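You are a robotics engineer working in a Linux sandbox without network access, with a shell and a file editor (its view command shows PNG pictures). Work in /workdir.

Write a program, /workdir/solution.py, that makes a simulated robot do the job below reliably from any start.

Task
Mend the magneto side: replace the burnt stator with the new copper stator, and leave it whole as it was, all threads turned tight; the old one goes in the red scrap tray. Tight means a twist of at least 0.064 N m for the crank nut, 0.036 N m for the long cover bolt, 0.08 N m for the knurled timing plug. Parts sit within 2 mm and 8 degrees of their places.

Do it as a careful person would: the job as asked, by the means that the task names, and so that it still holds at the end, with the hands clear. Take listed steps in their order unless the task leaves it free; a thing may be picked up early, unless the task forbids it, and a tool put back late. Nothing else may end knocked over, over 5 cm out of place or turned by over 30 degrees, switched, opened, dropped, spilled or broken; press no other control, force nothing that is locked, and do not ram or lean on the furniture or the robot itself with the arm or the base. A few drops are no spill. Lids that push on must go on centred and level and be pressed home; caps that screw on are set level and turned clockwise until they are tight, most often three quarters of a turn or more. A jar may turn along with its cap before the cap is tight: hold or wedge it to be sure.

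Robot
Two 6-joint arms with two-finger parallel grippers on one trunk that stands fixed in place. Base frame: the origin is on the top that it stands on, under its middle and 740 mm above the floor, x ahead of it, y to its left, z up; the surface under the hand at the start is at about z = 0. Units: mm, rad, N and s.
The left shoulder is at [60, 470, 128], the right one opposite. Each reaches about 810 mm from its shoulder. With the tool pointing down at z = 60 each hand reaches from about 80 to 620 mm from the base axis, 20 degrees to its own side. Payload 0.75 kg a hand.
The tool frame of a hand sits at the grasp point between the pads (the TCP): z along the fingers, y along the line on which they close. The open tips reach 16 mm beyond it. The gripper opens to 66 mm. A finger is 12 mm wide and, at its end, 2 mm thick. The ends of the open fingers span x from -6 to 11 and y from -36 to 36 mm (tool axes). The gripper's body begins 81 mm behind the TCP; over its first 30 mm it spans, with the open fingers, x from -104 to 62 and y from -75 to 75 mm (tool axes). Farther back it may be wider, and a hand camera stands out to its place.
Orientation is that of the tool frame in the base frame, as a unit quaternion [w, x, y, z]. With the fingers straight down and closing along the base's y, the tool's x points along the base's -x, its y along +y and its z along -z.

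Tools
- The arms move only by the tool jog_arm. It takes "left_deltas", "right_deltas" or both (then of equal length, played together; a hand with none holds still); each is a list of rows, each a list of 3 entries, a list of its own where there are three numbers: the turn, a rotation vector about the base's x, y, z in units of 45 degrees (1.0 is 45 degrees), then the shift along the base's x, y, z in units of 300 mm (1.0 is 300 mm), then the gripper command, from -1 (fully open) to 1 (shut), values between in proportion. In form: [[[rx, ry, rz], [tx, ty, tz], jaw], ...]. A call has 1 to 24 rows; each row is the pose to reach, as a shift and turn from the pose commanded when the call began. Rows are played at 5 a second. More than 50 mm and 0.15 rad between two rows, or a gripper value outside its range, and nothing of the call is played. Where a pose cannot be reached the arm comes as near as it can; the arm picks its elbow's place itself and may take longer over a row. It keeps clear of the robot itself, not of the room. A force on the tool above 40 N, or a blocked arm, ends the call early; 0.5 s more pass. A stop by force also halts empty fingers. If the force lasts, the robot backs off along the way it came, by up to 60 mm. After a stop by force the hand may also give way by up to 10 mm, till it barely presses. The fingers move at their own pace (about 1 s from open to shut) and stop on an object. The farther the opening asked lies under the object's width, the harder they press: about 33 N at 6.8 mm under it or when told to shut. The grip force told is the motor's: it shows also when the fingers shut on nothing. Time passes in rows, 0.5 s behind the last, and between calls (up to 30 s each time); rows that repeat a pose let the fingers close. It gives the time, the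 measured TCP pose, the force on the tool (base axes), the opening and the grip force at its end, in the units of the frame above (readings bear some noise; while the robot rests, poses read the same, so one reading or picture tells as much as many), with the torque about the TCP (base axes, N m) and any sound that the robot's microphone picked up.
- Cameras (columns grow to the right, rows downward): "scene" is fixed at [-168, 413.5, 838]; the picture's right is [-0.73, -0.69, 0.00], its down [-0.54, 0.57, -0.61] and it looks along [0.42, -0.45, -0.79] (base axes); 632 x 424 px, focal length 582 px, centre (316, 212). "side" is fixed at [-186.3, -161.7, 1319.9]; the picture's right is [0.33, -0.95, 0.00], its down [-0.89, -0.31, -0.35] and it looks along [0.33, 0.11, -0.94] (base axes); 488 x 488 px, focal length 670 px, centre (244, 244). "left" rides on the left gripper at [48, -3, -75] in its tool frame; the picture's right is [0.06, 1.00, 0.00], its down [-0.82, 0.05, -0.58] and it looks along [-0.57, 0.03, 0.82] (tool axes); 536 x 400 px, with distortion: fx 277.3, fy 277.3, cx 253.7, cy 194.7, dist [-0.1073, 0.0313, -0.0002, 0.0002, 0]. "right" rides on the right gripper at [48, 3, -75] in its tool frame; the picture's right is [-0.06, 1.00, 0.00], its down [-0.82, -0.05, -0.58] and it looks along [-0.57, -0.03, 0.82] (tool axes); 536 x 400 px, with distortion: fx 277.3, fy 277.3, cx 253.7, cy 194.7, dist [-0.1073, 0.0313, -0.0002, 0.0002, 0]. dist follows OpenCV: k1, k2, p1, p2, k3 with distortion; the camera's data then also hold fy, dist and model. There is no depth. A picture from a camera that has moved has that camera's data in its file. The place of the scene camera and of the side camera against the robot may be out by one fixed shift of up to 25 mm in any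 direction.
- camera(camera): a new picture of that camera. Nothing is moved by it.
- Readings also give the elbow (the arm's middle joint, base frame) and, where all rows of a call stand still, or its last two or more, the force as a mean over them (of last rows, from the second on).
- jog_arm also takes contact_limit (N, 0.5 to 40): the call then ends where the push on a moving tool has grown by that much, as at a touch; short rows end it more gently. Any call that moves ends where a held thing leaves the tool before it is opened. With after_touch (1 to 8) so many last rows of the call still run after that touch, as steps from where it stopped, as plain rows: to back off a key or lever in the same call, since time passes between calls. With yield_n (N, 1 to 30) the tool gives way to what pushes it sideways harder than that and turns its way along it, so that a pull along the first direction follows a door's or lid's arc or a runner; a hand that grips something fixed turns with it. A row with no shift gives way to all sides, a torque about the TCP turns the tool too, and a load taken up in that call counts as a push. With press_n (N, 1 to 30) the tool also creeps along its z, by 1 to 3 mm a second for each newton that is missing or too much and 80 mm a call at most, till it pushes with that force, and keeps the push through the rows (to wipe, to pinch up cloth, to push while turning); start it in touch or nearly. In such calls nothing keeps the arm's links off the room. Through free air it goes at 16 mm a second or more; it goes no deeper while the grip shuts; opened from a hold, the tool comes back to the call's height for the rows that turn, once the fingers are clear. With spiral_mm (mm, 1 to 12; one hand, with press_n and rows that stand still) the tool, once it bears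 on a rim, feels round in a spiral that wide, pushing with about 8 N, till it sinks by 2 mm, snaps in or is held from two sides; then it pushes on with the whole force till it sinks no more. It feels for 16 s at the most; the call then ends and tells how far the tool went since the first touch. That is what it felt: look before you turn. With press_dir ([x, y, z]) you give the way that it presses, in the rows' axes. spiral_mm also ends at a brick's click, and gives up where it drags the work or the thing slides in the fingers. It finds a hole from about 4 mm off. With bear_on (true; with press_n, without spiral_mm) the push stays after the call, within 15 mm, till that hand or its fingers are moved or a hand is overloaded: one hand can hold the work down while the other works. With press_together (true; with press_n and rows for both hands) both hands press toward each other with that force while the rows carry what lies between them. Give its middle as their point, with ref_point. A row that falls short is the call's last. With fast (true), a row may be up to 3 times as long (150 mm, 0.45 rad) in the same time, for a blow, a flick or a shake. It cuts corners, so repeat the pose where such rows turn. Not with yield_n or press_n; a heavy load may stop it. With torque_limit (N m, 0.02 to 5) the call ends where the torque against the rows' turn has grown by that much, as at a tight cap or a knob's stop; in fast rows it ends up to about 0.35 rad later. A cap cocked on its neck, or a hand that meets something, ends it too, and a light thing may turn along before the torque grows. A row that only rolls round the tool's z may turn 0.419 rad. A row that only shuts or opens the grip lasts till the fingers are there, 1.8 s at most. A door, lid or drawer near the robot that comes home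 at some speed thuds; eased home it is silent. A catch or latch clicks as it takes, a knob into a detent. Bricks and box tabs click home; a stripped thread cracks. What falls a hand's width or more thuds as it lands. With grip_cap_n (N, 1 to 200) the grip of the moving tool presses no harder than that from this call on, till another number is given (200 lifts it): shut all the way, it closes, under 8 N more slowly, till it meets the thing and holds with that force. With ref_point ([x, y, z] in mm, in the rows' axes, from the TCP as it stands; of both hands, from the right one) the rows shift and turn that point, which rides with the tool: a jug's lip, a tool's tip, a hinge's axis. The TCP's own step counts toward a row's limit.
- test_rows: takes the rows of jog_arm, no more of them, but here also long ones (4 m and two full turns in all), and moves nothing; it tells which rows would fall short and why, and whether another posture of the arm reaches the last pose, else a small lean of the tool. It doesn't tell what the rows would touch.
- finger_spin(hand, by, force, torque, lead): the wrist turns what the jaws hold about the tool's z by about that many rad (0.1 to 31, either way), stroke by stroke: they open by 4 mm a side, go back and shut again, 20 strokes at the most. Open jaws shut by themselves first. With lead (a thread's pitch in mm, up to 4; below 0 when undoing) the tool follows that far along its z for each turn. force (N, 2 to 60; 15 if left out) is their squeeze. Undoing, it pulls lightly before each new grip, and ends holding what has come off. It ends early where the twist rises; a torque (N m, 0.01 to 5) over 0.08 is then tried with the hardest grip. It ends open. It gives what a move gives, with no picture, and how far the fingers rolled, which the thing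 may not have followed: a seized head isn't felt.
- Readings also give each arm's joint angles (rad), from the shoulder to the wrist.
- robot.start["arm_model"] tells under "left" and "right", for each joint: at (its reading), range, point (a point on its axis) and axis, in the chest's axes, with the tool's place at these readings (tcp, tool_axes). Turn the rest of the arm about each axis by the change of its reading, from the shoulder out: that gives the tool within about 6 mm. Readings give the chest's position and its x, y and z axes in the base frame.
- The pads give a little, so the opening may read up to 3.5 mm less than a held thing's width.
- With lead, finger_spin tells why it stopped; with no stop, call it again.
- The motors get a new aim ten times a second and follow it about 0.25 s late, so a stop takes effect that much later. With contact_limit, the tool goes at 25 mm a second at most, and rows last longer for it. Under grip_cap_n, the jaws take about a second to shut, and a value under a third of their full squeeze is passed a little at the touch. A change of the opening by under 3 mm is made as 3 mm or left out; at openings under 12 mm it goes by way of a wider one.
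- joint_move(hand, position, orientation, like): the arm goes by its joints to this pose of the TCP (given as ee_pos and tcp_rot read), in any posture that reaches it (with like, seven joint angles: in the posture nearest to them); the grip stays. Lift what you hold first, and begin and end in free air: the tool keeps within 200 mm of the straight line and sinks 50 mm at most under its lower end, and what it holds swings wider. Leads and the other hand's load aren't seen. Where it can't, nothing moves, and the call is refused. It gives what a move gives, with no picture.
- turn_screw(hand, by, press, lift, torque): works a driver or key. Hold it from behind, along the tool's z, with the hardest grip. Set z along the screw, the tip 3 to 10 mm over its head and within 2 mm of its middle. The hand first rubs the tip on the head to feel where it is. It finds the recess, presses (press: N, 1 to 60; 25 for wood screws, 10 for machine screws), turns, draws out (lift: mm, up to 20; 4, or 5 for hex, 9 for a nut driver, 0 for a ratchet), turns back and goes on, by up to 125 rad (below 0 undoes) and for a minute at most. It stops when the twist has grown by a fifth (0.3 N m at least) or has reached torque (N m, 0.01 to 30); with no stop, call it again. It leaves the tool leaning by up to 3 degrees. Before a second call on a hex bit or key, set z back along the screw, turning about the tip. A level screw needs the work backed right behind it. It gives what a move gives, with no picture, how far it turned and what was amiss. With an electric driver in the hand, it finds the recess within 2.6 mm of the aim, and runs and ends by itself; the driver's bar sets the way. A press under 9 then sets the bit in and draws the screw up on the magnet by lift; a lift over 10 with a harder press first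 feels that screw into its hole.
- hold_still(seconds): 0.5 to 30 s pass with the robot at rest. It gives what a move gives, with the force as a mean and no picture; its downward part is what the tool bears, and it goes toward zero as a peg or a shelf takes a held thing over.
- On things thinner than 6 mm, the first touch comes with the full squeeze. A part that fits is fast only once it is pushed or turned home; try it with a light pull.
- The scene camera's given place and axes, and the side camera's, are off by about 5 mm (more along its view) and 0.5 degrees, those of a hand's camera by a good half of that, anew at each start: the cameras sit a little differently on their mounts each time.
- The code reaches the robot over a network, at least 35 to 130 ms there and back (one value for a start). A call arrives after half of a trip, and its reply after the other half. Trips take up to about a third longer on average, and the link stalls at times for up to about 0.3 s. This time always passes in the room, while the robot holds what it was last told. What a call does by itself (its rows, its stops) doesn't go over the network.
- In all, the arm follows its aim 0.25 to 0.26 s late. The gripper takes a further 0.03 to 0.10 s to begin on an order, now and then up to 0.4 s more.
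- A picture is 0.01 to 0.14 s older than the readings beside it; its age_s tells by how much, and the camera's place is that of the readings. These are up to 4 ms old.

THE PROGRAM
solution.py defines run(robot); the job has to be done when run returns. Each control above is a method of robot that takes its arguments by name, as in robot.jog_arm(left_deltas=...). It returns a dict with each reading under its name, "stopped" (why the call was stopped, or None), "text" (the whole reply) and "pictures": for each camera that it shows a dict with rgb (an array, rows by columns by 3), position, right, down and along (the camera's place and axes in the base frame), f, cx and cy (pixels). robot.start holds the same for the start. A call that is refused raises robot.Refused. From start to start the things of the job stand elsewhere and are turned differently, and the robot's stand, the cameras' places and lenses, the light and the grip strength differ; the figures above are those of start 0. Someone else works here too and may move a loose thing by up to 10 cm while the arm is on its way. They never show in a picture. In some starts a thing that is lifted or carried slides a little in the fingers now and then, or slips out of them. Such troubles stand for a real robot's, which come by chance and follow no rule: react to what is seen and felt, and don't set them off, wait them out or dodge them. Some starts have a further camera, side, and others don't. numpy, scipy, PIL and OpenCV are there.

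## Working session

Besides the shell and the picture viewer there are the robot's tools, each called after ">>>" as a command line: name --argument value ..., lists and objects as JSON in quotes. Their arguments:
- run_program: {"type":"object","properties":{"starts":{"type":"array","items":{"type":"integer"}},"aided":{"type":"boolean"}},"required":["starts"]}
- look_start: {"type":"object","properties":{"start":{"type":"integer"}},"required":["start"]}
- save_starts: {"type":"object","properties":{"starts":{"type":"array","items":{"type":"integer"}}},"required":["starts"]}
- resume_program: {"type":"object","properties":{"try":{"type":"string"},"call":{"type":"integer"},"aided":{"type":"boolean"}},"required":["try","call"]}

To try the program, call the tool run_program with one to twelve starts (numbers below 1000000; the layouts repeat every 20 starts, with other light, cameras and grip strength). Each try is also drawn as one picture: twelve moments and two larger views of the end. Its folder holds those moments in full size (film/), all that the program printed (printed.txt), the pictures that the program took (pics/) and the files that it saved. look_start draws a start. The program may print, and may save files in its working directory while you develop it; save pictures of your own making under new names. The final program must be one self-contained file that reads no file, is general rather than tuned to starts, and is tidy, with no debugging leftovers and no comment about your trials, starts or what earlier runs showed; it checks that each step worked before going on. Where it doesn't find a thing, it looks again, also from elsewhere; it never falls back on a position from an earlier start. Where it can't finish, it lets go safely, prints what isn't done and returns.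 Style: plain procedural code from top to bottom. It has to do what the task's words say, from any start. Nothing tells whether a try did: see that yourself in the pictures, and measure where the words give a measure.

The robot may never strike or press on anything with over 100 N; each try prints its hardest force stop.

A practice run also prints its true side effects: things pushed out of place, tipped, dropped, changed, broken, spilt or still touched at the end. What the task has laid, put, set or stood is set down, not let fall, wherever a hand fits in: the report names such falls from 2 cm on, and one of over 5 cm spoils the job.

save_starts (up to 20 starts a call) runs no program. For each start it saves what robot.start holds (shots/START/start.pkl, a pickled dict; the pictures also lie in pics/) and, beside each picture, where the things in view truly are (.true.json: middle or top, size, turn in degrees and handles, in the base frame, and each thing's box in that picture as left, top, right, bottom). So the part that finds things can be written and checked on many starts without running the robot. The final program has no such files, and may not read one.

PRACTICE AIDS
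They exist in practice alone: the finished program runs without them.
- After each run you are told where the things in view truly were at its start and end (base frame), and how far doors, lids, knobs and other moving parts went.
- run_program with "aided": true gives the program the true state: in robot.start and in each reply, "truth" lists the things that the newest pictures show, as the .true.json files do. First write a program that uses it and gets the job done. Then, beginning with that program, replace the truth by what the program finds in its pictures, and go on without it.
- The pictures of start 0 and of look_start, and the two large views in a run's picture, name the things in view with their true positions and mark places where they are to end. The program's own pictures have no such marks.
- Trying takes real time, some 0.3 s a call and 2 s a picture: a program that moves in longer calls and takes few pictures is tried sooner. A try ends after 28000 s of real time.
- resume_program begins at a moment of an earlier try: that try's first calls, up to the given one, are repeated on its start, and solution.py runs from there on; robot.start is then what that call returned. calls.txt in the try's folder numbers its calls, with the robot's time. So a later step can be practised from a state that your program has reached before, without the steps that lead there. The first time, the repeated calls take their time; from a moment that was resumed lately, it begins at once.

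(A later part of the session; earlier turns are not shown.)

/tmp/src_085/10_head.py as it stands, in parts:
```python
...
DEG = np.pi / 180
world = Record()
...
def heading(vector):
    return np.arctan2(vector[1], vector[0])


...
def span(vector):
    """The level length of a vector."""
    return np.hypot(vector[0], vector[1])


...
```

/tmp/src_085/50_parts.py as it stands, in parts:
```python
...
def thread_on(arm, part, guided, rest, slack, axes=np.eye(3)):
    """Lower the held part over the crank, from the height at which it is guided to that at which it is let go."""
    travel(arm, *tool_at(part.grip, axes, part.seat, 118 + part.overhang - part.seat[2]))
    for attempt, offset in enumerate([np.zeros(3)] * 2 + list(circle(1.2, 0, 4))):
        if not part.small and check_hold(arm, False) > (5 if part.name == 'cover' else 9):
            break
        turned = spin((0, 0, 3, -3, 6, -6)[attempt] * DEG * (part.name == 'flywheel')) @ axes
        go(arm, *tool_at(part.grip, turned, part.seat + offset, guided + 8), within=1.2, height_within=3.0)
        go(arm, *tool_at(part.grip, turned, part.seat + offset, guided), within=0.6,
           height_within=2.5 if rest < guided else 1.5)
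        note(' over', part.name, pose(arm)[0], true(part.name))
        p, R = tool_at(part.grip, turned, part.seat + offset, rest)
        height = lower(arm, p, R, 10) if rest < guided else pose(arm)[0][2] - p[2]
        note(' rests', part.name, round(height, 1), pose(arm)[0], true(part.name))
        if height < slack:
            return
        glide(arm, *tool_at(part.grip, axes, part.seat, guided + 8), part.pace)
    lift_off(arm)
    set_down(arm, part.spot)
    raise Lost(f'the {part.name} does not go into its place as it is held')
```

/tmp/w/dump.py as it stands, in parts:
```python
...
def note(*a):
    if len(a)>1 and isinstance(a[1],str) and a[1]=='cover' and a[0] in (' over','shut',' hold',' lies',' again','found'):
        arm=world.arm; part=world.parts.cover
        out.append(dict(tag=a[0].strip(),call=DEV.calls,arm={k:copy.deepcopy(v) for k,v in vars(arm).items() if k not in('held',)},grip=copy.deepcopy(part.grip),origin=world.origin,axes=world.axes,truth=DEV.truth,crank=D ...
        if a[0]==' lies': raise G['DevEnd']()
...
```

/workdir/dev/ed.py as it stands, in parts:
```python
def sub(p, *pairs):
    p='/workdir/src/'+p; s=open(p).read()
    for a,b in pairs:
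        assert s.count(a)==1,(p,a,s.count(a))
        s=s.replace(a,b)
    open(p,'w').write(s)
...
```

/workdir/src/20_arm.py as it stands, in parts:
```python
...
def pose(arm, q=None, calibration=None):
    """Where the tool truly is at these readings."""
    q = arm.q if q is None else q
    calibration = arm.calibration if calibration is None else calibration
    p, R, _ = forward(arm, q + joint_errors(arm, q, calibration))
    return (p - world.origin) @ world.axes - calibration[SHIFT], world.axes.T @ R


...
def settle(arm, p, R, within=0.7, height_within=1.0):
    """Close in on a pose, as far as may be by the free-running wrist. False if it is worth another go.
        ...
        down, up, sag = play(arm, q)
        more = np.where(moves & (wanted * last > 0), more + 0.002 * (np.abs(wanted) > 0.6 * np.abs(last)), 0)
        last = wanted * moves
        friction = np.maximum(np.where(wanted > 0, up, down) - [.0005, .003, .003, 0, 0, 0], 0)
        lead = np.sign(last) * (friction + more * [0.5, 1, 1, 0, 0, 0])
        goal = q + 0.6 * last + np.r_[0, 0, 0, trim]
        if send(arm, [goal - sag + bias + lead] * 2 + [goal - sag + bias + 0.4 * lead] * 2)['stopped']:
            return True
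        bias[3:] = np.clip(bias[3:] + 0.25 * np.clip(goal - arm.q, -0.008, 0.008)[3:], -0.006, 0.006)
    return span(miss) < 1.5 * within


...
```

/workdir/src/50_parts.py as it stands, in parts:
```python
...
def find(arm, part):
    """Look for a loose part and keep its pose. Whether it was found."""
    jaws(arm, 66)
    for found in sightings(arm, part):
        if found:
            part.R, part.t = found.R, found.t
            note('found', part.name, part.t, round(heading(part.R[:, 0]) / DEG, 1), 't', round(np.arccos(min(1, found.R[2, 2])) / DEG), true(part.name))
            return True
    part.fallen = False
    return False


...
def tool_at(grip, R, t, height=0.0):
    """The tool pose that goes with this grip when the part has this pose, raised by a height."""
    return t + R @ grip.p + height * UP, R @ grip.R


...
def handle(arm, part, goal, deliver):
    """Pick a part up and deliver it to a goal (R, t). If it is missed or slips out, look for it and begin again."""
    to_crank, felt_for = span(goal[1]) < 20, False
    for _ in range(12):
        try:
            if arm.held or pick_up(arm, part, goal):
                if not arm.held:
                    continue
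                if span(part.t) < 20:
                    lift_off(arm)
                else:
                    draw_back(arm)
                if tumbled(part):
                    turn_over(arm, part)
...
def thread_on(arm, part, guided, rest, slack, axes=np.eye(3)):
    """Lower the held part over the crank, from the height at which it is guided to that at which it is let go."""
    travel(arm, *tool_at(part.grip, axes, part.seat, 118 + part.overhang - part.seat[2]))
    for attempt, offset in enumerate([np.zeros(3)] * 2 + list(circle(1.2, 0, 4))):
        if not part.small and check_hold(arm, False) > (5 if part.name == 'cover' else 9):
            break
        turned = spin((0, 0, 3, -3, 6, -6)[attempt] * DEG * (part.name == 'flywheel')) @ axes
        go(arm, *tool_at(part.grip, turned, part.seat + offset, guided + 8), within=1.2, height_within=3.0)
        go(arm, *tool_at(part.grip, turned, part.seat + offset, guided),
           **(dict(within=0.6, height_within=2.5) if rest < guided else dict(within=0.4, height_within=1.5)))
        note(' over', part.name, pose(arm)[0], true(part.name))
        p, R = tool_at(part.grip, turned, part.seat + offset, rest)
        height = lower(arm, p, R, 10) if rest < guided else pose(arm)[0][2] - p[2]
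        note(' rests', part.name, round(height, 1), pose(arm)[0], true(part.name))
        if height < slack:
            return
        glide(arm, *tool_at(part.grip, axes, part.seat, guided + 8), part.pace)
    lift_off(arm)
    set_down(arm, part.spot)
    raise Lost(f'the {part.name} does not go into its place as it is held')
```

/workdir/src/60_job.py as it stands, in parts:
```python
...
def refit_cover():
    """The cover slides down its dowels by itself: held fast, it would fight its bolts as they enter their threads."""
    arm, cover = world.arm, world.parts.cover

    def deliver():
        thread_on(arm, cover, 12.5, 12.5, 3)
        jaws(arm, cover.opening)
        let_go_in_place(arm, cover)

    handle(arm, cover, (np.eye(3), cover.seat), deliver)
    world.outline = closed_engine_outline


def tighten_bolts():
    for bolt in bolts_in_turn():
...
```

```bash
cd /workdir; cat > /tmp/w/cov3.py <<'E'
import glob,pickle,re,sys,numpy as np,os
np.set_printoptions(precision=2,suppress=True,linewidth=200)
def load(f):
    out=[]
    with open(f,'rb') as h:
        while True:
            try: r=pickle.load(h)
            except Exception: return out
            out.append(r[2].get('truth') if isinstance(r[2],dict) else None)
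B=[np.array([80*np.cos(np.radians(a)),80*np.sin(np.radians(a))]) for a in (92,212,332)]
rows=[]
for d in sorted(sum((glob.glob(p) for p in sys.argv[1:]),[])):
    log=open(d+'/log.txt').read(); T=load(d+'/rec.pkl')
    crank=[np.array(t['centre'][:2]) for t in T[0] if 'plug' in t['name']][0]
    ms=list(re.finditer(r'\[(\d+) \d+\] BELIEF \[(.*?)\] (\S+) calls (\d+) (\w+) (\S+)',log))
    for m in ms:
        n=int(m.group(1))
        def pts(k):
            a={}
            for t in [t for t in T[k] or [] if 'centre' in t]:
                c=np.array(t['centre'][:2])-crank
                if 'bolt' in t['name']:
                    i=int(np.argmin([np.linalg.norm(c-b) for b in B])); a[i]=(c-B[i],t['yaw'])
                if 'plug' in t['name']: a[3]=(c,0)
            return a
        a,b=pts(n),pts(n+1)
        if len(a)<3: continue
        ref=B+[np.zeros(2)]
        A=np.vstack([[[1,0,-ref[i][1]],[0,1,ref[i][0]]] for i in a]); x=np.linalg.lstsq(A,np.concatenate([v[0] for v in a.values()]),rcond=None)[0]; x[2]*=57.3
        bel=np.r_[[float(v) for v in m.group(2).split()],float(m.group(3))]
        worst=max(np.linalg.norm(x[:2]+x[2]/57.3*np.array([-r[1],r[0]])) for r in B)
        rows.append(np.r_[x,bel,x-bel,worst,int(m.group(4))])
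        print(d[-3:],m.group(5)[0],round(float(m.group(6))),'true',x,'belief',bel,'err',x-bel,'worst %.1f'%worst,'calls',m.group(4),[int((b[i][1]-a[i][1]+180)%360-180) for i in range(3) if i in a and i in b] if m is ms[-1] else '')
rows=np.array(rows); print('mean',rows.mean(0)); print('sd  ',rows.std(0))
E
python /tmp/w/cov3.py 'runs/093_*'; grep -h "LOST\|STOP\|MISS\|STUCK\|REFUSED\|out of reach\|thud" runs/093_*/log.txt | head
```

```text
592 r 180 true [-0.75 -0.25  0.1 ] belief [-0.33  0.21 -0.12] err [-0.42 -0.46  0.22] worst 0.9 calls 25 
592 r 180 true [-0.5  -0.   -0.34] belief [ 0.05  0.38 -0.09] err [-0.55 -0.38 -0.25] worst 0.9 calls 12 
592 r 180 true [-1.25 -0.25 -0.01] belief [-0.18 -0.07  0.04] err [-1.07 -0.18 -0.05] worst 1.3 calls 16 
592 r 180 true [ 0.   -0.25  0.1 ] belief [ 0.3  -0.11 -0.17] err [-0.3  -0.14  0.27] worst 0.4 calls 10 [0, 1, 0]
593 l 15 true [-0.25 -0.25 -0.01] belief [-0.17 -0.19 -0.  ] err [-0.08 -0.06 -0.01] worst 0.4 calls 20 
593 l 15 true [ 0.25 -0.5   0.11] belief [-0.01 -0.23  0.06] err [ 0.26 -0.27  0.05] worst 0.7 calls 18 
593 l 15 true [ 0.75 -1.75 -0.  ] belief [ 0.95 -1.85  0.  ] err [-0.2  0.1 -0. ] worst 1.9 calls 31 
593 l 15 true [-0.25  0.25 -0.  ] belief [-0.11  0.1   0.06] err [-0.14  0.15 -0.06] worst 0.4 calls 12 [29, -9, 2]
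594 l 180 true [-0.25 -0.   -0.21] belief [0.19 0.18 0.03] err [-0.44 -0.18 -0.24] worst 0.5 calls 10 
594 l 180 true [-0.25 -0.   -0.21] belief [-0.07  0.21 -0.16] err [-0.18 -0.21 -0.05] worst 0.5 calls 10 
594 l -180 true [-0.5   0.25  0.23] belief [ 0.37 -0.02  0.34] err [-0.87  0.27 -0.11] worst 0.9 calls 9 
594 l 180 true [-0.5  -1.   -0.34] belief [-0.   -0.35 -0.29] err [-0.5  -0.65 -0.05] worst 1.6 calls 10 [-5, -34, -4]
595 l 30 true [ 0.5  -0.    0.02] belief [ 0.35 -0.18 -0.14] err [0.15 0.18 0.16] worst 0.5 calls 10 
595 l 30 true [0.25 0.25 0.11] belief [ 0.37 -0.06  0.08] err [-0.12  0.31  0.03] worst 0.5 calls 15 
595 l 30 true [-0.25 -0.   -0.21] belief [ 0.28 -0.16 -0.1 ] err [-0.53  0.16 -0.11] worst 0.5 calls 10 
595 l 30 true [-0.5   0.25 -0.13] belief [ 0.21 -0.15 -0.08] err [-0.71  0.4  -0.05] worst 0.7 calls 33 [1, -1, -2]
596 l 180 true [-0.25  0.75 -0.21] belief [ 0.03 -0.05 -0.08] err [-0.28  0.8  -0.13] worst 1.1 calls 5 
596 l -180 true [-0.25 -0.25 -0.21] belief [ 0.39 -0.48  0.04] err [-0.64  0.23 -0.25] worst 0.6 calls 32 
596 l -179 true [-1.    0.25  0.11] belief [-0.35 -0.07  0.14] err [-0.65  0.32 -0.03] worst 1.2 calls 15 
596 l -179 true [0.25 0.25 0.23] belief [0.65 0.17 0.03] err [-0.4   0.08  0.2 ] worst 0.7 calls 30 [-1, -1, -3]
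597 r 165 true [-0.25 -0.25  0.34] belief [0.31 0.17 0.23] err [-0.56 -0.42  0.11] worst 0.8 calls 10 
597 r 165 true [-0.25  0.5   0.35] belief [0.15 0.31 0.  ] err [-0.4   0.19  0.35] worst 0.9 calls 12 
597 r 165 true [-0.25 -0.25 -0.01] belief [ 0.28 -0.26 -0.09] err [-0.53  0.01  0.08] worst 0.4 calls 9 
597 r 165 true [ 0.  -0.  -0.1] belief [ 0.19 -0.   -0.06] err [-0.19 -0.   -0.04] worst 0.1 calls 13 [0, 0, 0]
598 l -180 true [0.   0.25 0.11] belief [0.17 0.15 0.04] err [-0.17  0.1   0.07] worst 0.4 calls 29 
598 l -180 true [-0.25 -0.25 -0.01] belief [0.3  0.07 0.02] err [-0.55 -0.32 -0.03] worst 0.4 calls 34 
598 l -180 true [-0.5  -0.5  -0.13] belief [ 0.28 -0.25  0.01] err [-0.78 -0.25 -0.14] worst 0.9 calls 19 
598 l -179 true [-0.25 -0.   -0.21] belief [ 0.35 -0.14  0.08] err [-0.6   0.14 -0.29] worst 0.5 calls 18 [-3, 1, -1]
599 l 15 true [ 0.  -0.  -0.1] belief [ 0.11  0.02 -0.02] err [-0.11 -0.02 -0.08] worst 0.1 calls 14 
599 l 15 true [0.   0.25 0.11] belief [ 0.01 -0.02 -0.05] err [-0.01  0.27  0.16] worst 0.4 calls 32 
599 l 15 true [-0.5  -1.   -0.34] belief [-0.01 -0.37 -0.25] err [-0.49 -0.63 -0.09] worst 1.6 calls 11 
599 l 15 true [-0.25 -0.    0.18] belief [-0.18 -0.34  0.01] err [-0.07  0.34  0.17] worst 0.5 calls 28 [-16, 4, -2]
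600 l 180 true [-0.5  -0.   -0.34] belief [-0.12 -0.06 -0.06] err [-0.38  0.06 -0.28] worst 0.9 calls 10 
600 l -180 true [-0.75 -1.   -0.34] belief [-0.49 -0.42  0.07] err [-0.26 -0.58 -0.41] worst 1.7 calls 19 
600 l 180 true [ 0.   -0.25 -0.66] belief [ 0.11 -0.29 -0.36] err [-0.11  0.04 -0.3 ] worst 1.2 calls 22 
600 l -180 true [-0.75  0.25  0.11] belief [0.01 0.09 0.01] err [-0.76  0.16  0.1 ] worst 0.9 calls 14 [10, -24, 1]
601 l -165 true [ 0.    0.25 -0.46] belief [-0.03  0.05  0.  ] err [ 0.03  0.2  -0.46] worst 0.9 calls 10 
601 l -165 true [-0.25 -0.25 -0.01] belief [-0.31 -0.11 -0.08] err [ 0.06 -0.14  0.07] worst 0.4 calls 24 
601 l -165 true [-0.75 -0.    0.31] belief [-0.32 -0.01  0.11] err [-0.43  0.01  0.2 ] worst 1.2 calls 24 
601 l -165 true [0.  0.5 0.1] belief [-0.11  0.14  0.15] err [ 0.11  0.36 -0.05] worst 0.6 calls 13 [-2, 1, -1]
mean [-0.26 -0.1  -0.05  0.09 -0.1  -0.02 -0.35 -0.   -0.03  0.77 17.45]
sd   [0.38 0.46 0.23 0.28 0.34 0.13 0.3  0.31 0.18 0.42 8.22]
```

```bash
cd /workdir; grep -h "BELIEF\| grip \|found cover" runs/093_start593/log.txt | head -20; cat dev/switch.py | head -30; cat /tmp/w/calls.py
```

```text
[317 529] found cover [282.21 258.97  -0.17] -0.3 t 0 T[281, 268, 34] y0 t0
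[317 529]  grip [-0. -0. -1.] -75 0.3
[351 577] BELIEF [-0.17 -0.19] -0.0 calls 20 left 15.1
[373 615] found cover [281.83 259.58  -0.1 ] -0.0 t 0 T[281, 268, 34] y0 t0
[373 615]  grip [-0. -0. -1.] -75 0.3
[406 662] BELIEF [-0.01 -0.23] 0.06 calls 18 left 15.06
[427 699] found cover [282.99 259.78  -0.14] 0.1 t 0 T[282, 268, 34] y0 t0
[427 699]  grip [-0. -0. -1.] -75 0.3
[471 762] BELIEF [ 0.95 -1.85] 0.0 calls 31 left 15.0
[493 800] found cover [282.11 259.06  -0.13] 0.4 t 0 T[281, 268, 34] y0 t0
[493 800]  grip [-0.  0. -1.] -75 0.3
[524 844] BELIEF [-0.11  0.1 ] 0.06 calls 12 left 15.06
"""usage: switch.py RUN CALL 'statements': replay RUN with its own program up to CALL, then go on with the present source"""
import sys,glob
run,n,todo=sys.argv[1],int(sys.argv[2]),sys.argv[3]
old=open(f'/workdir/runs/{run}/solution.py').read(); old=old[:old.rindex('RESUME = ')]
new=''.join(open(f).read() for f in sorted(glob.glob('/workdir/src/[1-6]*.py'))).replace('world = Record()\n','').replace('def run(robot):','def new_run(robot):')
open('/workdir/solution.py','w').write(old+f'''
RESUME = ({run!r}, {n})
NEW = {new!r}
class Switch(BaseException): pass
old_call = call
def call(control, **k):
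    r = old_call(control, **k)
    if DEV.calls == {n}: raise Switch()
    return r
def run(robot):
    DEV.out = open('log.txt', 'w')
    try:
        try: real_run(DevRobot(robot, RESUME))
        except Switch: pass
        exec(NEW, globals())
        for name, part in vars(make_parts()).items():
            mine = getattr(world.parts, name)
            for key, value in vars(part).items():
                if key not in ('R', 't', 'mounted', 'placed', 'fallen', 'grip', 'failed'): setattr(mine, key, value)
        note('SWITCH')
        exec({todo!r}, globals())
        note('DONE')
    except SystemExit: pass
    except Exception as e: note('CRASH', repr(e), [(f.name, f.lineno) for f in traceback.extract_tb(e.__traceback__)]); print('CRASH', repr(e))
''')
import pickle,sys,numpy as np
np.set_printoptions(precision=3,suppress=True,linewidth=200)
run,a,b,h=sys.argv[1],int(sys.argv[2]),int(sys.argv[3]),sys.argv[4]
with open(f'/workdir/runs/{run}/rec.pkl','rb') as f:
    last=None
    for i in range(b+1):
        try: n,k,r=pickle.load(f)
        except EOFError: break
        if i>=a:
            rows=k.get(h+'_deltas')
            print(i,n,len(rows) if rows else '', np.round(np.array(rows[-1][1])*300,1) if rows else '',r.get(h+'_ee_pos'),'F',r.get(h+'_force'),r.get(h+'_joint angles'),(r.get('stopped') or '')[:60])
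```

```bash
cd /workdir; cat dev/off.py | head -30; python /tmp/w/calls.py 093_start593 444 471 left | cut -c1-170
```

```text
import os; os.environ['OMP_NUM_THREADS']='1'; os.environ['OPENBLAS_NUM_THREADS']='1'
import glob, sys, pickle, json, time
def load_src(job=None):
    for f in sorted(glob.glob('/workdir/src/[1-5]*.py')) + [job or '/workdir/src/60_job.py', '/workdir/src/90_dev.py']:
        exec(compile(open(f).read(), f, 'exec'), globals())
    DEV.out = sys.stdout
def replay(name, upto=10**6):
    try: real_run(DevRobot(None, (name, upto)))
    except DevEnd: pass
def draw(shot, outline, R, t, k=2, im=None):
    if im is None:
        im = np.clip(shot.channels @ np.linalg.inv(CHANNELS.T) * 255, 0, 255).astype(np.uint8)[:, :, ::-1]
        im = (im * (0.7 + 0.3 * shot.clear[..., None])).astype(np.uint8); im = cv2.resize(im, None, fx=k, fy=k, interpolation=cv2.INTER_CUBIC)
    P, N, T, C = outline((shot.t - t) @ R); e, a, seen, found = find_edges(shot, P @ R.T + t, N @ R.T, T @ R.T, C, 2); uv = project(shot, P @ R.T + t)
    good = found & (np.linalg.norm(e - uv, axis=1) < 1)
    for p, s, g in zip(uv, seen, good):
        if s: cv2.circle(im, tuple(np.round((p + .5) * k - .5).astype(int).tolist()), 1, (255, 0, 255) if g else (0, 0, 255), -1 if g else 1)
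    return im
def tile(ims, cols, out='/tmp/m.png'):
    H = max(i.shape[0] for i in ims); W = max(i.shape[1] for i in ims)
    ims = [np.pad(i, ((0, H - i.shape[0]), (0, W - i.shape[1]), (0, 0))) for i in ims]
    while len(ims) % cols: ims.append(np.zeros_like(ims[0]))
    cv2.imwrite(out, np.vstack([np.hstack(ims[i:i + cols]) for i in range(0, len(ims), cols)]))
444 camera   None F None None 
445 jog_arm 4 [  1.4  -0.5 -49.5] [197.7, 13.3, 165.5] F [-0.3, -0.5, -3.9] [1.278, 0.436, 0.0, 1.166, 0.0, 1.559, -1.614] 
446 jog_arm 3 [-0.2 -0.2 -6. ] [197.6, 13.5, 158.9] F [-2.0, 1.3, -6.8] [1.278, 0.438, 0.0, 1.187, 0.0, 1.538, -1.614] 
447 jog_arm 4 [-0.  -0.7  2.7] [197.7, 13.4, 158.8] F [1.9, -8.3, -3.0] [1.276, 0.436, 0.0, 1.187, 0.003, 1.536, -1.614] 
448 jog_arm 4 [0.  0.2 0. ] [197.7, 13.5, 158.8] F [2.4, -7.5, -4.2] [1.276, 0.436, 0.0, 1.187, 0.003, 1.536, -1.614] 
449 jog_arm 4 [-0.1  0.1 -0. ] [197.7, 13.5, 158.7] F [1.9, -7.9, -3.4] [1.276, 0.436, 0.0, 1.189, 0.003, 1.536, -1.614] 
450 jog_arm 4 [-0.2  0.1 -0.1] [197.7, 13.5, 158.7] F [0.2, -0.9, -6.3] [1.276, 0.436, 0.0, 1.189, 0.003, 1.536, -1.614] 
451 jog_arm 4 [-0.1  0.  -0. ] [197.5, 13.7, 158.8] F [-2.7, 8.4, -9.5] [1.278, 0.436, 0.0, 1.189, 0.003, 1.536, -1.614] 
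452 jog_arm 4 [0.6 0.3 0.1] [197.6, 14.6, 159.1] F [-1.3, 3.8, -8.3] [1.278, 0.436, 0.0, 1.187, 0.0, 1.541, -1.614] 
453 jog_arm 4 [-0.2 -0.3  0.3] [197.6, 14.4, 159.8] F [-3.3, 10.4, -10.7] [1.278, 0.436, 0.0, 1.185, 0.0, 1.545, -1.614] 
454 jog_arm 4 [ 0.2 -0.6 -1.1] [197.7, 14.2, 159.9] F [-2.7, 8.3, -8.5] [1.278, 0.436, 0.0, 1.183, 0.0, 1.545, -1.614] 
455 jog_arm 4 [ 0.  -0.4 -0.3] [197.3, 13.1, 160.0] F [-0.7, 1.3, -5.8] [1.278, 0.436, 0.0, 1.183, 0.003, 1.539, -1.614] 
456 jog_arm 4 [ 0.1 -0.1 -0.1] [198.1, 12.2, 159.9] F [-0.7, 5.7, -8.0] [1.278, 0.438, 0.0, 1.183, 0.002, 1.532, -1.614] 
457 jog_arm 4 [ 0.1  0.2 -0.5] [197.8, 12.4, 157.9] F [-1.4, 8.8, -9.1] [1.278, 0.438, 0.0, 1.19, 0.002, 1.527, -1.614] 
458 jog_arm 4 [-0.4  0.   0.7] [197.7, 12.8, 158.1] F [-3.0, 10.6, -10.9] [1.278, 0.438, 0.0, 1.189, 0.002, 1.531, -1.614] 
459 jog_arm 3 [-0.2  1.8  2.9] [197.6, 13.8, 158.3] F [2.2, -6.0, -5.6] [1.278, 0.438, 0.0, 1.189, 0.0, 1.536, -1.614] 
460 jog_arm 4 [ 0.2 -1.3 -2.5] [197.4, 13.5, 158.4] F [-1.2, 2.3, -7.6] [1.276, 0.438, 0.0, 1.189, 0.003, 1.534, -1.616] 
461 jog_arm 4 [-0.1  0.1  0.1] [197.4, 13.5, 158.5] F [-0.3, 0.8, -6.0] [1.276, 0.438, 0.0, 1.189, 0.003, 1.534, -1.616] 
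462 jog_arm 4 [-0.1  0.1  0.1] [197.4, 13.4, 158.6] F [-0.3, 4.6, -8.5] [1.276, 0.436, 0.0, 1.189, 0.003, 1.534, -1.616] 
463 jog_arm 4 [-0.2  0.1  0.2] [197.4, 13.4, 158.7] F [0.8, -3.4, -5.7] [1.276, 0.436, 0.0, 1.189, 0.003, 1.534, -1.616] 
464 jog_arm 4 [-0.1  0.1  0.1] [197.4, 13.4, 158.7] F [0.6, -3.2, -5.9] [1.276, 0.436, 0.0, 1.189, 0.003, 1.536, -1.616] 
465 jog_arm 4 [-0.1 -0.   0. ] [196.5, 14.5, 159.0] F [1.9, -3.8, -4.4] [1.279, 0.436, 0.0, 1.189, 0.002, 1.541, -1.613] 
466 jog_arm 4 [0.7 0.  0.2] [196.6, 14.5, 159.0] F [1.4, -1.9, -5.5] [1.279, 0.436, 0.0, 1.189, 0.002, 1.541, -1.613] 
467 jog_arm 4 [ 0.1 -0.2  0. ] [196.6, 14.4, 159.1] F [-0.1, -2.1, -5.5] [1.279, 0.436, 0.0, 1.189, 0.002, 1.541, -1.613] 
468 jog_arm 4 [ 0.1 -0.2  0.1] [196.7, 14.3, 159.3] F [-1.9, 8.2, -9.4] [1.279, 0.436, 0.0, 1.187, 0.002, 1.541, -1.613] 
469 jog_arm 4 [ 0.1 -0.3 -1.1] [196.8, 13.4, 159.3] F [-0.3, 0.0, -5.7] [1.279, 0.436, 0.0, 1.187, 0.002, 1.538, -1.613] 
470 jog_arm 4 [-0.1 -0.1 -0.3] [197.6, 12.5, 159.2] F [0.9, -6.5, -3.5] [1.279, 0.436, 0.0, 1.187, 0.0, 1.531, -1.613] 
471 jog_arm 4 [-0.1  0.3 -0.2] [197.6, 12.4, 156.8] F [-0.3, 0.1, -6.6] [1.279, 0.436, 0.0, 1.196, 0.0, 1.522, -1.613] 
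```

```bash
cd /workdir; cat > /tmp/w/e2.py <<'E'
exec(open('/workdir/dev/ed.py').read())
sub('50_parts.py',
("""guided),
           **(dict(within=0.6, height_within=2.5) if rest < guided else dict(within=0.4, height_within=1.5)))""",
"""guided), within=0.6,
           height_within=2.5 if rest < guided else 1.5)"""))
sub('20_arm.py',
("""    for _ in range(12):
        q, (p0, R0) = arm.q, pose(arm)
""","""    for moves_left in range(12, -1, -1):
        q, (p0, R0) = arm.q, pose(arm)
"""),
("""            return True
        wanted, J =""","""            return True
        if not moves_left:
            return span(miss) < 1.5 * within
        wanted, J ="""),
("""-0.006, 0.006)
    return span(miss) < 1.5 * within
""","""-0.006, 0.006)
"""))
sub('60_job.py',
("""    \"\"\"The cover slides down its dowels by itself: held fast, it would fight its bolts as they enter their threads.\"\"\"
    arm, cover = world.arm, world.parts.cover

    def deliver():
        thread_on(arm, cover, 12.5, 12.5, 3)
""","""    \"\"\"The cover slides down its dowels by itself: held fast, it would fight its bolts as they enter their threads.

    It is centred finely first, since a bolt that meets the rim of its thread may jump out of its sleeve.
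    \"\"\"
    arm, cover = world.arm, world.parts.cover

    def deliver():
        thread_on(arm, cover, 12.5, 12.5, 3)
        for _ in range(4):
            if settle(arm, *tool_at(cover.grip, np.eye(3), cover.seat + [0.35, 0, 0], 12.5), 0.4, 1.5):
                break
        note('BELIEF', (pose(arm)[0] - pose(arm)[1] @ cover.grip.R.T @ cover.grip.p)[:2], heading((pose(arm)[1] @ cover.grip.R.T)[:, 0]) / DEG, 'calls', 0, arm.name, heading(pose(arm)[1][:, 0]) / DEG)
"""))
E
python /tmp/w/e2.py; ./build.sh
```

```text
(no output)
```

>>> run_program --starts '[602,603,604,605,606,607,608,609,610,611]' --aided true

```text
start 602: the program ran to its end; ended at 1679 s after 1006 calls; force stops 0; side effects: none; picture: runs/094_start602/film.png
truly, at the start (base frame, mm): small sprocket middle [220.0, -122.0, 69.0], turned -90.0 degrees; domed magneto cover middle [194.0, 19.0, 94.0], turned -90.0 degrees; neutral switch middle [150.0, -115.0, 64.0], turned -90.0 degrees; copper stator middle [107.0, -226.0, 8.0], turned 70.0 degrees; sprocket collar middle [220.0, -122.0, 81.0], turned -90.0 degrees; long cover bolt middle [266.0, -27.0, 88.0], turned -90.0 degrees; long cover bolt middle [192.0, 90.0, 88.0], turned -90.0 degrees; long cover bolt middle [127.0, -32.0, 88.0], turned -90.0 degrees; knurled timing plug middle [195.0, 10.0, 130.0], turned -90.0 degrees; mag scrap top [226.0, 229.0, 4.0], turned -86.0 degrees; leaflet middle [446.0, -118.0, 133.0], turned -87.0 degrees; red scrap tray middle [226.0, 229.0, 11.0], turned -86.0 degrees
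truly, at the end (base frame, mm): small sprocket middle [220.0, -122.0, 69.0], turned -90.0 degrees; domed magneto cover middle [194.0, 18.0, 94.0], turned -90.0 degrees; neutral switch middle [150.0, -115.0, 64.0], turned -90.0 degrees; copper stator middle [195.0, 10.0, 66.0], turned -90.0 degrees; sprocket collar middle [220.0, -122.0, 81.0], turned -90.0 degrees; long cover bolt middle [266.0, -27.0, 88.0], turned 31.0 degrees; long cover bolt middle [192.0, 90.0, 88.0], turned 76.0 degrees; long cover bolt middle [127.0, -32.0, 88.0], turned -85.0 degrees; knurled timing plug middle [195.0, 9.0, 130.0], turned -90.0 degrees; burnt stator middle [227.0, 227.0, 12.0], turned -89.0 degrees; mag scrap top [226.0, 229.0, 4.0], turned -86.0 degrees; red scrap tray middle [226.0, 229.0, 11.0], turned -86.0 degrees; leaflet middle [446.0, -118.0, 133.0], turned -87.0 degrees
The stator is replaced and the engine is whole again.

start 603: the program ran to its end; ended at 788 s after 436 calls; force stops 0; side effects: none; picture: runs/094_start603/film.png
truly, at the start (base frame, mm): small sprocket middle [270.0, -172.0, 69.0], turned -90.0 degrees; domed magneto cover middle [244.0, -31.0, 94.0], turned -90.0 degrees; neutral switch middle [200.0, -165.0, 64.0], turned -90.0 degrees; copper stator middle [111.0, -219.0, 8.0], turned -3.0 degrees; sprocket collar middle [270.0, -172.0, 81.0], turned -90.0 degrees; long cover bolt middle [316.0, -78.0, 88.0], turned -90.0 degrees; long cover bolt middle [242.0, 40.0, 88.0], turned -90.0 degrees; long cover bolt middle [177.0, -82.0, 88.0], turned -90.0 degrees; knurled timing plug middle [245.0, -40.0, 130.0], turned -90.0 degrees; mag scrap top [278.0, 171.0, 4.0], turned -60.0 degrees; red scrap tray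 middle [278.0, 171.0, 11.0], turned -60.0 degrees; leaflet middle [545.0, -41.0, 133.0], turned -84.0 degrees
truly, at the end (base frame, mm): small flywheel middle [501.0, -324.0, 19.0], turned -156.0 degrees; thick washer middle [360.0, -264.0, 2.0], turned -97.0 degrees; small sprocket middle [270.0, -172.0, 69.0], turned -90.0 degrees; hollow dowel middle [309.0, 10.0, 60.0], turned -90.0 degrees; hollow dowel middle [175.0, 0.0, 60.0], turned -92.0 degrees; domed magneto cover middle [340.0, -543.0, 34.0], turned -89.0 degrees; neutral switch middle [200.0, -165.0, 64.0], turned -90.0 degrees; copper stator middle [111.0, -219.0, 8.0], turned -3.0 degrees; pick-up coil middle [303.0, -40.0, 64.0], turned -90.0 degrees; sprocket collar middle [270.0, -172.0, 81.0], turned -90.0 degrees; crank nut middle [78.0, -122.0, 6.0], turned 30.0 degrees; long cover bolt middle [411.0, -588.0, 37.0], turned 85.0 degrees; long cover bolt middle [286.0, 141.0, 9.0], turned -52.0 degrees; long cover bolt middle [272.0, -595.0, 37.0], turned 110.0 degrees; knurled timing plug middle [341.0, -551.0, 70.0], turned -89.0 degrees; burnt stator middle [245.0, -40.0, 66.0], turned -90.0 degrees
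Trying again, because the flywheel left the fingers.
Stopped because the flywheel has fallen where the hand cannot get at it. Not done: take off the flywheel; put the burnt stator in the scrap tray; fit the copper stator; refit the flywheel; refit the washer; refit and tighten the crank nut; refit the cover; tighten the cover bolts; tighten the timing plug

start 604: the program ran to its end; ended at 1718 s after 1071 calls; force stops 0; side effects: none; picture: runs/094_start604/film.png
truly, at the start (base frame, mm): small sprocket middle [220.0, -72.0, 69.0], turned -90.0 degrees; domed magneto cover middle [194.0, 69.0, 94.0], turned -90.0 degrees; neutral switch middle [150.0, -65.0, 64.0], turned -90.0 degrees; copper stator middle [178.0, -201.0, 8.0], turned 177.0 degrees; sprocket collar middle [220.0, -72.0, 81.0], turned -90.0 degrees; long cover bolt middle [266.0, 22.0, 88.0], turned -90.0 degrees; long cover bolt middle [192.0, 140.0, 88.0], turned -90.0 degrees; long cover bolt middle [127.0, 18.0, 88.0], turned -90.0 degrees; knurled timing plug middle [195.0, 60.0, 130.0], turned -90.0 degrees; mag scrap top [188.0, 295.0, 4.0], turned -95.0 degrees; leaflet middle [489.0, 122.0, 133.0], turned -86.0 degrees; red scrap tray middle [188.0, 295.0, 11.0], turned -95.0 degrees
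truly, at the end (base frame, mm): small sprocket middle [220.0, -72.0, 69.0], turned -90.0 degrees; domed magneto cover middle [194.0, 69.0, 94.0], turned -90.0 degrees; neutral switch middle [150.0, -65.0, 64.0], turned -90.0 degrees; copper stator middle [195.0, 60.0, 66.0], turned -90.0 degrees; sprocket collar middle [220.0, -72.0, 81.0], turned -90.0 degrees; long cover bolt middle [266.0, 22.0, 88.0], turned 95.0 degrees; long cover bolt middle [192.0, 140.0, 88.0], turned 21.0 degrees; long cover bolt middle [127.0, 18.0, 88.0], turned -117.0 degrees; knurled timing plug middle [195.0, 61.0, 130.0], turned -90.0 degrees; burnt stator middle [188.0, 295.0, 12.0], turned -89.0 degrees; mag scrap top [188.0, 295.0, 4.0], turned -95.0 degrees; red scrap tray middle [188.0, 295.0, 11.0], turned -95.0 degrees
The stator is replaced and the engine is whole again.

start 605: the program ran to its end; ended at 1551 s after 887 calls; force stops 0; side effects: none; picture: runs/094_start605/film.png
truly, at the start (base frame, mm): small sprocket middle [270.0, -72.0, 69.0], turned -90.0 degrees; domed magneto cover middle [244.0, 69.0, 94.0], turned -90.0 degrees; neutral switch middle [200.0, -65.0, 64.0], turned -90.0 degrees; copper stator middle [102.0, -146.0, 8.0], turned 169.0 degrees; sprocket collar middle [270.0, -72.0, 81.0], turned -90.0 degrees; long cover bolt middle [316.0, 22.0, 88.0], turned -90.0 degrees; long cover bolt middle [242.0, 140.0, 88.0], turned -90.0 degrees; long cover bolt middle [177.0, 18.0, 88.0], turned -90.0 degrees; knurled timing plug middle [245.0, 60.0, 130.0], turned -90.0 degrees; mag scrap top [214.0, 325.0, 4.0], turned -75.0 degrees; red scrap tray middle [214.0, 325.0, 11.0], turned -75.0 degrees; leaflet middle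 [459.0, 62.0, 133.0], turned -93.0 degrees
truly, at the end (base frame, mm): small sprocket middle [270.0, -72.0, 69.0], turned -90.0 degrees; domed magneto cover middle [243.0, 69.0, 94.0], turned -90.0 degrees; neutral switch middle [200.0, -65.0, 64.0], turned -90.0 degrees; copper stator middle [245.0, 60.0, 66.0], turned -90.0 degrees; sprocket collar middle [270.0, -72.0, 81.0], turned -90.0 degrees; long cover bolt middle [316.0, 22.0, 88.0], turned 105.0 degrees; long cover bolt middle [242.0, 140.0, 88.0], turned 70.0 degrees; long cover bolt middle [177.0, 18.0, 88.0], turned 71.0 degrees; knurled timing plug middle [244.0, 60.0, 130.0], turned -90.0 degrees; burnt stator middle [215.0, 326.0, 12.0], turned -89.0 degrees; mag scrap top [214.0, 325.0, 4.0], turned -75.0 degrees; red scrap tray middle [214.0, 325.0, 11.0], turned -75.0 degrees
The stator is replaced and the engine is whole again.

start 606: the program ran to its end; ended at 1603 s after 941 calls; force stops 0; side effects: none; picture: runs/094_start606/film.png
truly, at the start (base frame, mm): small sprocket middle [270.0, -172.0, 69.0], turned -90.0 degrees; domed magneto cover middle [244.0, -31.0, 94.0], turned -90.0 degrees; neutral switch middle [200.0, -165.0, 64.0], turned -90.0 degrees; copper stator middle [34.0, -192.0, 8.0], turned -62.0 degrees; sprocket collar middle [270.0, -172.0, 81.0], turned -90.0 degrees; long cover bolt middle [316.0, -77.0, 88.0], turned -90.0 degrees; long cover bolt middle [242.0, 40.0, 88.0], turned -90.0 degrees; long cover bolt middle [177.0, -82.0, 88.0], turned -90.0 degrees; knurled timing plug middle [245.0, -40.0, 130.0], turned -90.0 degrees; mag scrap top [177.0, 214.0, 4.0], turned -87.0 degrees; leaflet middle [492.0, -195.0, 133.0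], turned -93.0 degrees; red scrap tray middle [177.0, 214.0, 11.0], turned -87.0 degrees
truly, at the end (base frame, mm): small sprocket middle [270.0, -172.0, 69.0], turned -90.0 degrees; domed magneto cover middle [244.0, -32.0, 94.0], turned -90.0 degrees; neutral switch middle [200.0, -165.0, 64.0], turned -90.0 degrees; copper stator middle [245.0, -40.0, 66.0], turned -90.0 degrees; sprocket collar middle [270.0, -172.0, 81.0], turned -90.0 degrees; long cover bolt middle [316.0, -77.0, 88.0], turned -59.0 degrees; long cover bolt middle [242.0, 40.0, 88.0], turned 74.0 degrees; long cover bolt middle [177.0, -82.0, 88.0], turned 106.0 degrees; knurled timing plug middle [245.0, -40.0, 130.0], turned -90.0 degrees; burnt stator middle [177.0, 212.0, 12.0], turned -89.0 degrees; mag scrap top [177.0, 214.0, 4.0], turned -87.0 degrees; leaflet middle [492.0, -195.0, 133.0], turned -93.0 degrees; red scrap tray middle [177.0, 214.0, 11.0], turned -87.0 degrees
The stator is replaced and the engine is whole again.

start 607: the program ran to its end; ended at 1726 s after 1054 calls; force stops 0; side effects: none; picture: runs/094_start607/film.png
truly, at the start (base frame, mm): small sprocket middle [220.0, -172.0, 69.0], turned -90.0 degrees; domed magneto cover middle [194.0, -31.0, 94.0], turned -90.0 degrees; neutral switch middle [150.0, -165.0, 64.0], turned -90.0 degrees; copper stator middle [25.0, -202.0, 8.0], turned -13.0 degrees; sprocket collar middle [220.0, -172.0, 81.0], turned -90.0 degrees; long cover bolt middle [266.0, -77.0, 88.0], turned -90.0 degrees; long cover bolt middle [192.0, 40.0, 88.0], turned -90.0 degrees; long cover bolt middle [127.0, -82.0, 88.0], turned -90.0 degrees; knurled timing plug middle [195.0, -40.0, 130.0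], turned -90.0 degrees; mag scrap top [225.0, 133.0, 4.0], turned -171.0 degrees; leaflet middle [494.0, -103.0, 133.0], turned -91.0 degrees
truly, at the end (base frame, mm): small sprocket middle [220.0, -172.0, 69.0], turned -90.0 degrees; domed magneto cover middle [195.0, -31.0, 94.0], turned -90.0 degrees; neutral switch middle [150.0, -165.0, 64.0], turned -90.0 degrees; copper stator middle [195.0, -40.0, 66.0], turned -90.0 degrees; sprocket collar middle [220.0, -172.0, 81.0], turned -90.0 degrees; long cover bolt middle [266.0, -77.0, 88.0], turned 54.0 degrees; long cover bolt middle [192.0, 40.0, 88.0], turned 80.0 degrees; long cover bolt middle [127.0, -82.0, 88.0], turned 108.0 degrees; knurled timing plug middle [196.0, -40.0, 130.0], turned -90.0 degrees; burnt stator middle [227.0, 135.0, 12.0], turned -89.0 degrees; mag scrap top [225.0, 133.0, 4.0], turned -171.0 degrees
Trying again, because the crank nut does not go into its place as it is held.
The stator is replaced and the engine is whole again.

start 608: the program ran to its end; ended at 1695 s after 1032 calls; force stops 0; side effects: none; picture: runs/094_start608/film.png
truly, at the start (base frame, mm): small sprocket middle [270.0, -72.0, 69.0], turned -90.0 degrees; domed magneto cover middle [244.0, 69.0, 94.0], turned -90.0 degrees; neutral switch middle [200.0, -65.0, 64.0], turned -90.0 degrees; copper stator middle [159.0, -247.0, 8.0], turned 62.0 degrees; sprocket collar middle [270.0, -72.0, 81.0], turned -90.0 degrees; long cover bolt middle [316.0, 23.0, 88.0], turned -90.0 degrees; long cover bolt middle [242.0, 140.0, 88.0], turned -90.0 degrees; long cover bolt middle [177.0, 18.0, 88.0], turned -90.0 degrees; knurled timing plug middle [245.0, 60.0, 130.0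], turned -90.0 degrees; mag scrap top [311.0, 272.0, 4.0], turned -89.0 degrees; red scrap tray middle [311.0, 272.0, 11.0], turned -89.0 degrees; leaflet middle [498.0, 0.0, 133.0], turned -90.0 degrees
truly, at the end (base frame, mm): small sprocket middle [270.0, -72.0, 69.0], turned -90.0 degrees; domed magneto cover middle [244.0, 68.0, 94.0], turned -90.0 degrees; neutral switch middle [200.0, -65.0, 64.0], turned -90.0 degrees; copper stator middle [245.0, 60.0, 66.0], turned -90.0 degrees; sprocket collar middle [270.0, -72.0, 81.0], turned -90.0 degrees; long cover bolt middle [316.0, 23.0, 88.0], turned 108.0 degrees; long cover bolt middle [242.0, 140.0, 88.0], turned 85.0 degrees; long cover bolt middle [177.0, 18.0, 88.0], turned 48.0 degrees; knurled timing plug middle [245.0, 59.0, 130.0], turned -90.0 degrees; burnt stator middle [317.0, 274.0, 12.0], turned -91.0 degrees; mag scrap top [311.0, 272.0, 4.0], turned -89.0 degrees; red scrap tray middle [311.0, 272.0, 11.0], turned -89.0 degrees
Trying again, because the copper stator does not go into its place as it is held.
Trying again, because the flywheel left the fingers.
The stator is replaced and the engine is whole again.

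start 609: the program ran to its end; ended at 1605 s after 921 calls; force stops 0; side effects: none; picture: runs/094_start609/film.png
truly, at the start (base frame, mm): small sprocket middle [220.0, -72.0, 69.0], turned -90.0 degrees; domed magneto cover middle [194.0, 69.0, 94.0], turned -90.0 degrees; neutral switch middle [150.0, -65.0, 64.0], turned -90.0 degrees; copper stator middle [34.0, -246.0, 8.0], turned -89.0 degrees; sprocket collar middle [220.0, -72.0, 81.0], turned -90.0 degrees; long cover bolt middle [266.0, 22.0, 88.0], turned -90.0 degrees; long cover bolt middle [192.0, 140.0, 88.0], turned -90.0 degrees; long cover bolt middle [127.0, 18.0, 88.0], turned -90.0 degrees; knurled timing plug middle [195.0, 60.0, 130.0], turned -90.0 degrees; mag scrap top [151.0, 307.0, 4.0], turned -79.0 degrees; leaflet middle [463.0, 25.0, 133.0], turned -83.0 degrees; red scrap tray middle [151.0, 307.0, 11.0], turned -79.0 degrees
truly, at the end (base frame, mm): small sprocket middle [220.0, -72.0, 69.0], turned -90.0 degrees; domed magneto cover middle [194.0, 69.0, 94.0], turned -90.0 degrees; neutral switch middle [150.0, -65.0, 64.0], turned -90.0 degrees; copper stator middle [195.0, 60.0, 66.0], turned -90.0 degrees; sprocket collar middle [220.0, -72.0, 81.0], turned -90.0 degrees; long cover bolt middle [266.0, 22.0, 88.0], turned 38.0 degrees; long cover bolt middle [192.0, 140.0, 88.0], turned 70.0 degrees; long cover bolt middle [127.0, 18.0, 88.0], turned 10.0 degrees; knurled timing plug middle [195.0, 60.0, 130.0], turned -90.0 degrees; burnt stator middle [153.0, 302.0, 12.0], turned -91.0 degrees; mag scrap top [151.0, 307.0, 4.0], turned -79.0 degrees; red scrap tray middle [151.0, 307.0, 11.0], turned -79.0 degrees
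The stator is replaced and the engine is whole again.

start 610: the program ran to its end; ended at 1528 s after 915 calls; force stops 0; side effects: none; picture: runs/094_start610/film.png
truly, at the start (base frame, mm): small sprocket middle [270.0, -172.0, 69.0], turned -90.0 degrees; domed magneto cover middle [244.0, -31.0, 94.0], turned -90.0 degrees; neutral switch middle [200.0, -165.0, 64.0], turned -90.0 degrees; copper stator middle [198.0, -254.0, 9.0], turned 174.0 degrees; sprocket collar middle [270.0, -172.0, 81.0], turned -90.0 degrees; long cover bolt middle [316.0, -77.0, 88.0], turned -90.0 degrees; long cover bolt middle [242.0, 40.0, 88.0], turned -90.0 degrees; long cover bolt middle [177.0, -82.0, 88.0], turned -90.0 degrees; knurled timing plug middle [245.0, -40.0, 130.0], turned -90.0 degrees; mag scrap top [165.0, 220.0, 4.0], turned -85.0 degrees; leaflet middle [501.0, -140.0, 133.0], turned -102.0 degrees; red scrap tray middle [165.0, 220.0, 11.0], turned -85.0 degrees
truly, at the end (base frame, mm): small sprocket middle [270.0, -172.0, 69.0], turned -90.0 degrees; domed magneto cover middle [244.0, -32.0, 94.0], turned -90.0 degrees; neutral switch middle [200.0, -165.0, 64.0], turned -90.0 degrees; copper stator middle [245.0, -40.0, 66.0], turned -90.0 degrees; sprocket collar middle [270.0, -172.0, 81.0], turned -90.0 degrees; long cover bolt middle [316.0, -77.0, 88.0], turned 83.0 degrees; long cover bolt middle [242.0, 40.0, 88.0], turned 84.0 degrees; long cover bolt middle [177.0, -82.0, 88.0], turned 60.0 degrees; knurled timing plug middle [245.0, -40.0, 130.0], turned -90.0 degrees; mag scrap top [165.0, 220.0, 4.0], turned -85.0 degrees; red scrap tray middle [165.0, 220.0, 11.0], turned -85.0 degrees
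The stator is replaced and the engine is whole again.

start 611: the program ran to its end; ended at 1645 s after 1015 calls; force stops 0; side effects: none; picture: runs/094_start611/film.png
truly, at the start (base frame, mm): small sprocket middle [220.0, -122.0, 69.0], turned -90.0 degrees; domed magneto cover middle [194.0, 19.0, 94.0], turned -90.0 degrees; neutral switch middle [150.0, -115.0, 64.0], turned -90.0 degrees; copper stator middle [113.0, -267.0, 8.0], turned -42.0 degrees; sprocket collar middle [220.0, -122.0, 81.0], turned -90.0 degrees; long cover bolt middle [266.0, -27.0, 88.0], turned -90.0 degrees; long cover bolt middle [192.0, 90.0, 88.0], turned -90.0 degrees; long cover bolt middle [127.0, -32.0, 88.0], turned -90.0 degrees; knurled timing plug middle [195.0, 10.0, 130.0], turned -90.0 degrees; mag scrap top [115.0, 236.0, 4.0], turned -104.0 degrees; leaflet middle [449.0, 65.0, 133.0], turned -86.0 degrees; red scrap tray middle [115.0, 236.0, 11.0], turned -104.0 degrees
truly, at the end (base frame, mm): small sprocket middle [220.0, -122.0, 69.0], turned -90.0 degrees; domed magneto cover middle [195.0, 18.0, 94.0], turned -90.0 degrees; neutral switch middle [150.0, -115.0, 64.0], turned -90.0 degrees; copper stator middle [195.0, 10.0, 66.0], turned -90.0 degrees; sprocket collar middle [220.0, -122.0, 81.0], turned -90.0 degrees; long cover bolt middle [266.0, -27.0, 88.0], turned 100.0 degrees; long cover bolt middle [192.0, 90.0, 88.0], turned 78.0 degrees; long cover bolt middle [127.0, -32.0, 88.0], turned -98.0 degrees; knurled timing plug middle [195.0, 10.0, 130.0], turned -90.0 degrees; burnt stator middle [119.0, 231.0, 12.0], turned -89.0 degrees; mag scrap top [115.0, 236.0, 4.0], turned -104.0 degrees; red scrap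 tray middle [115.0, 236.0, 11.0], turned -104.0 degrees
The stator is replaced and the engine is whole again.
```

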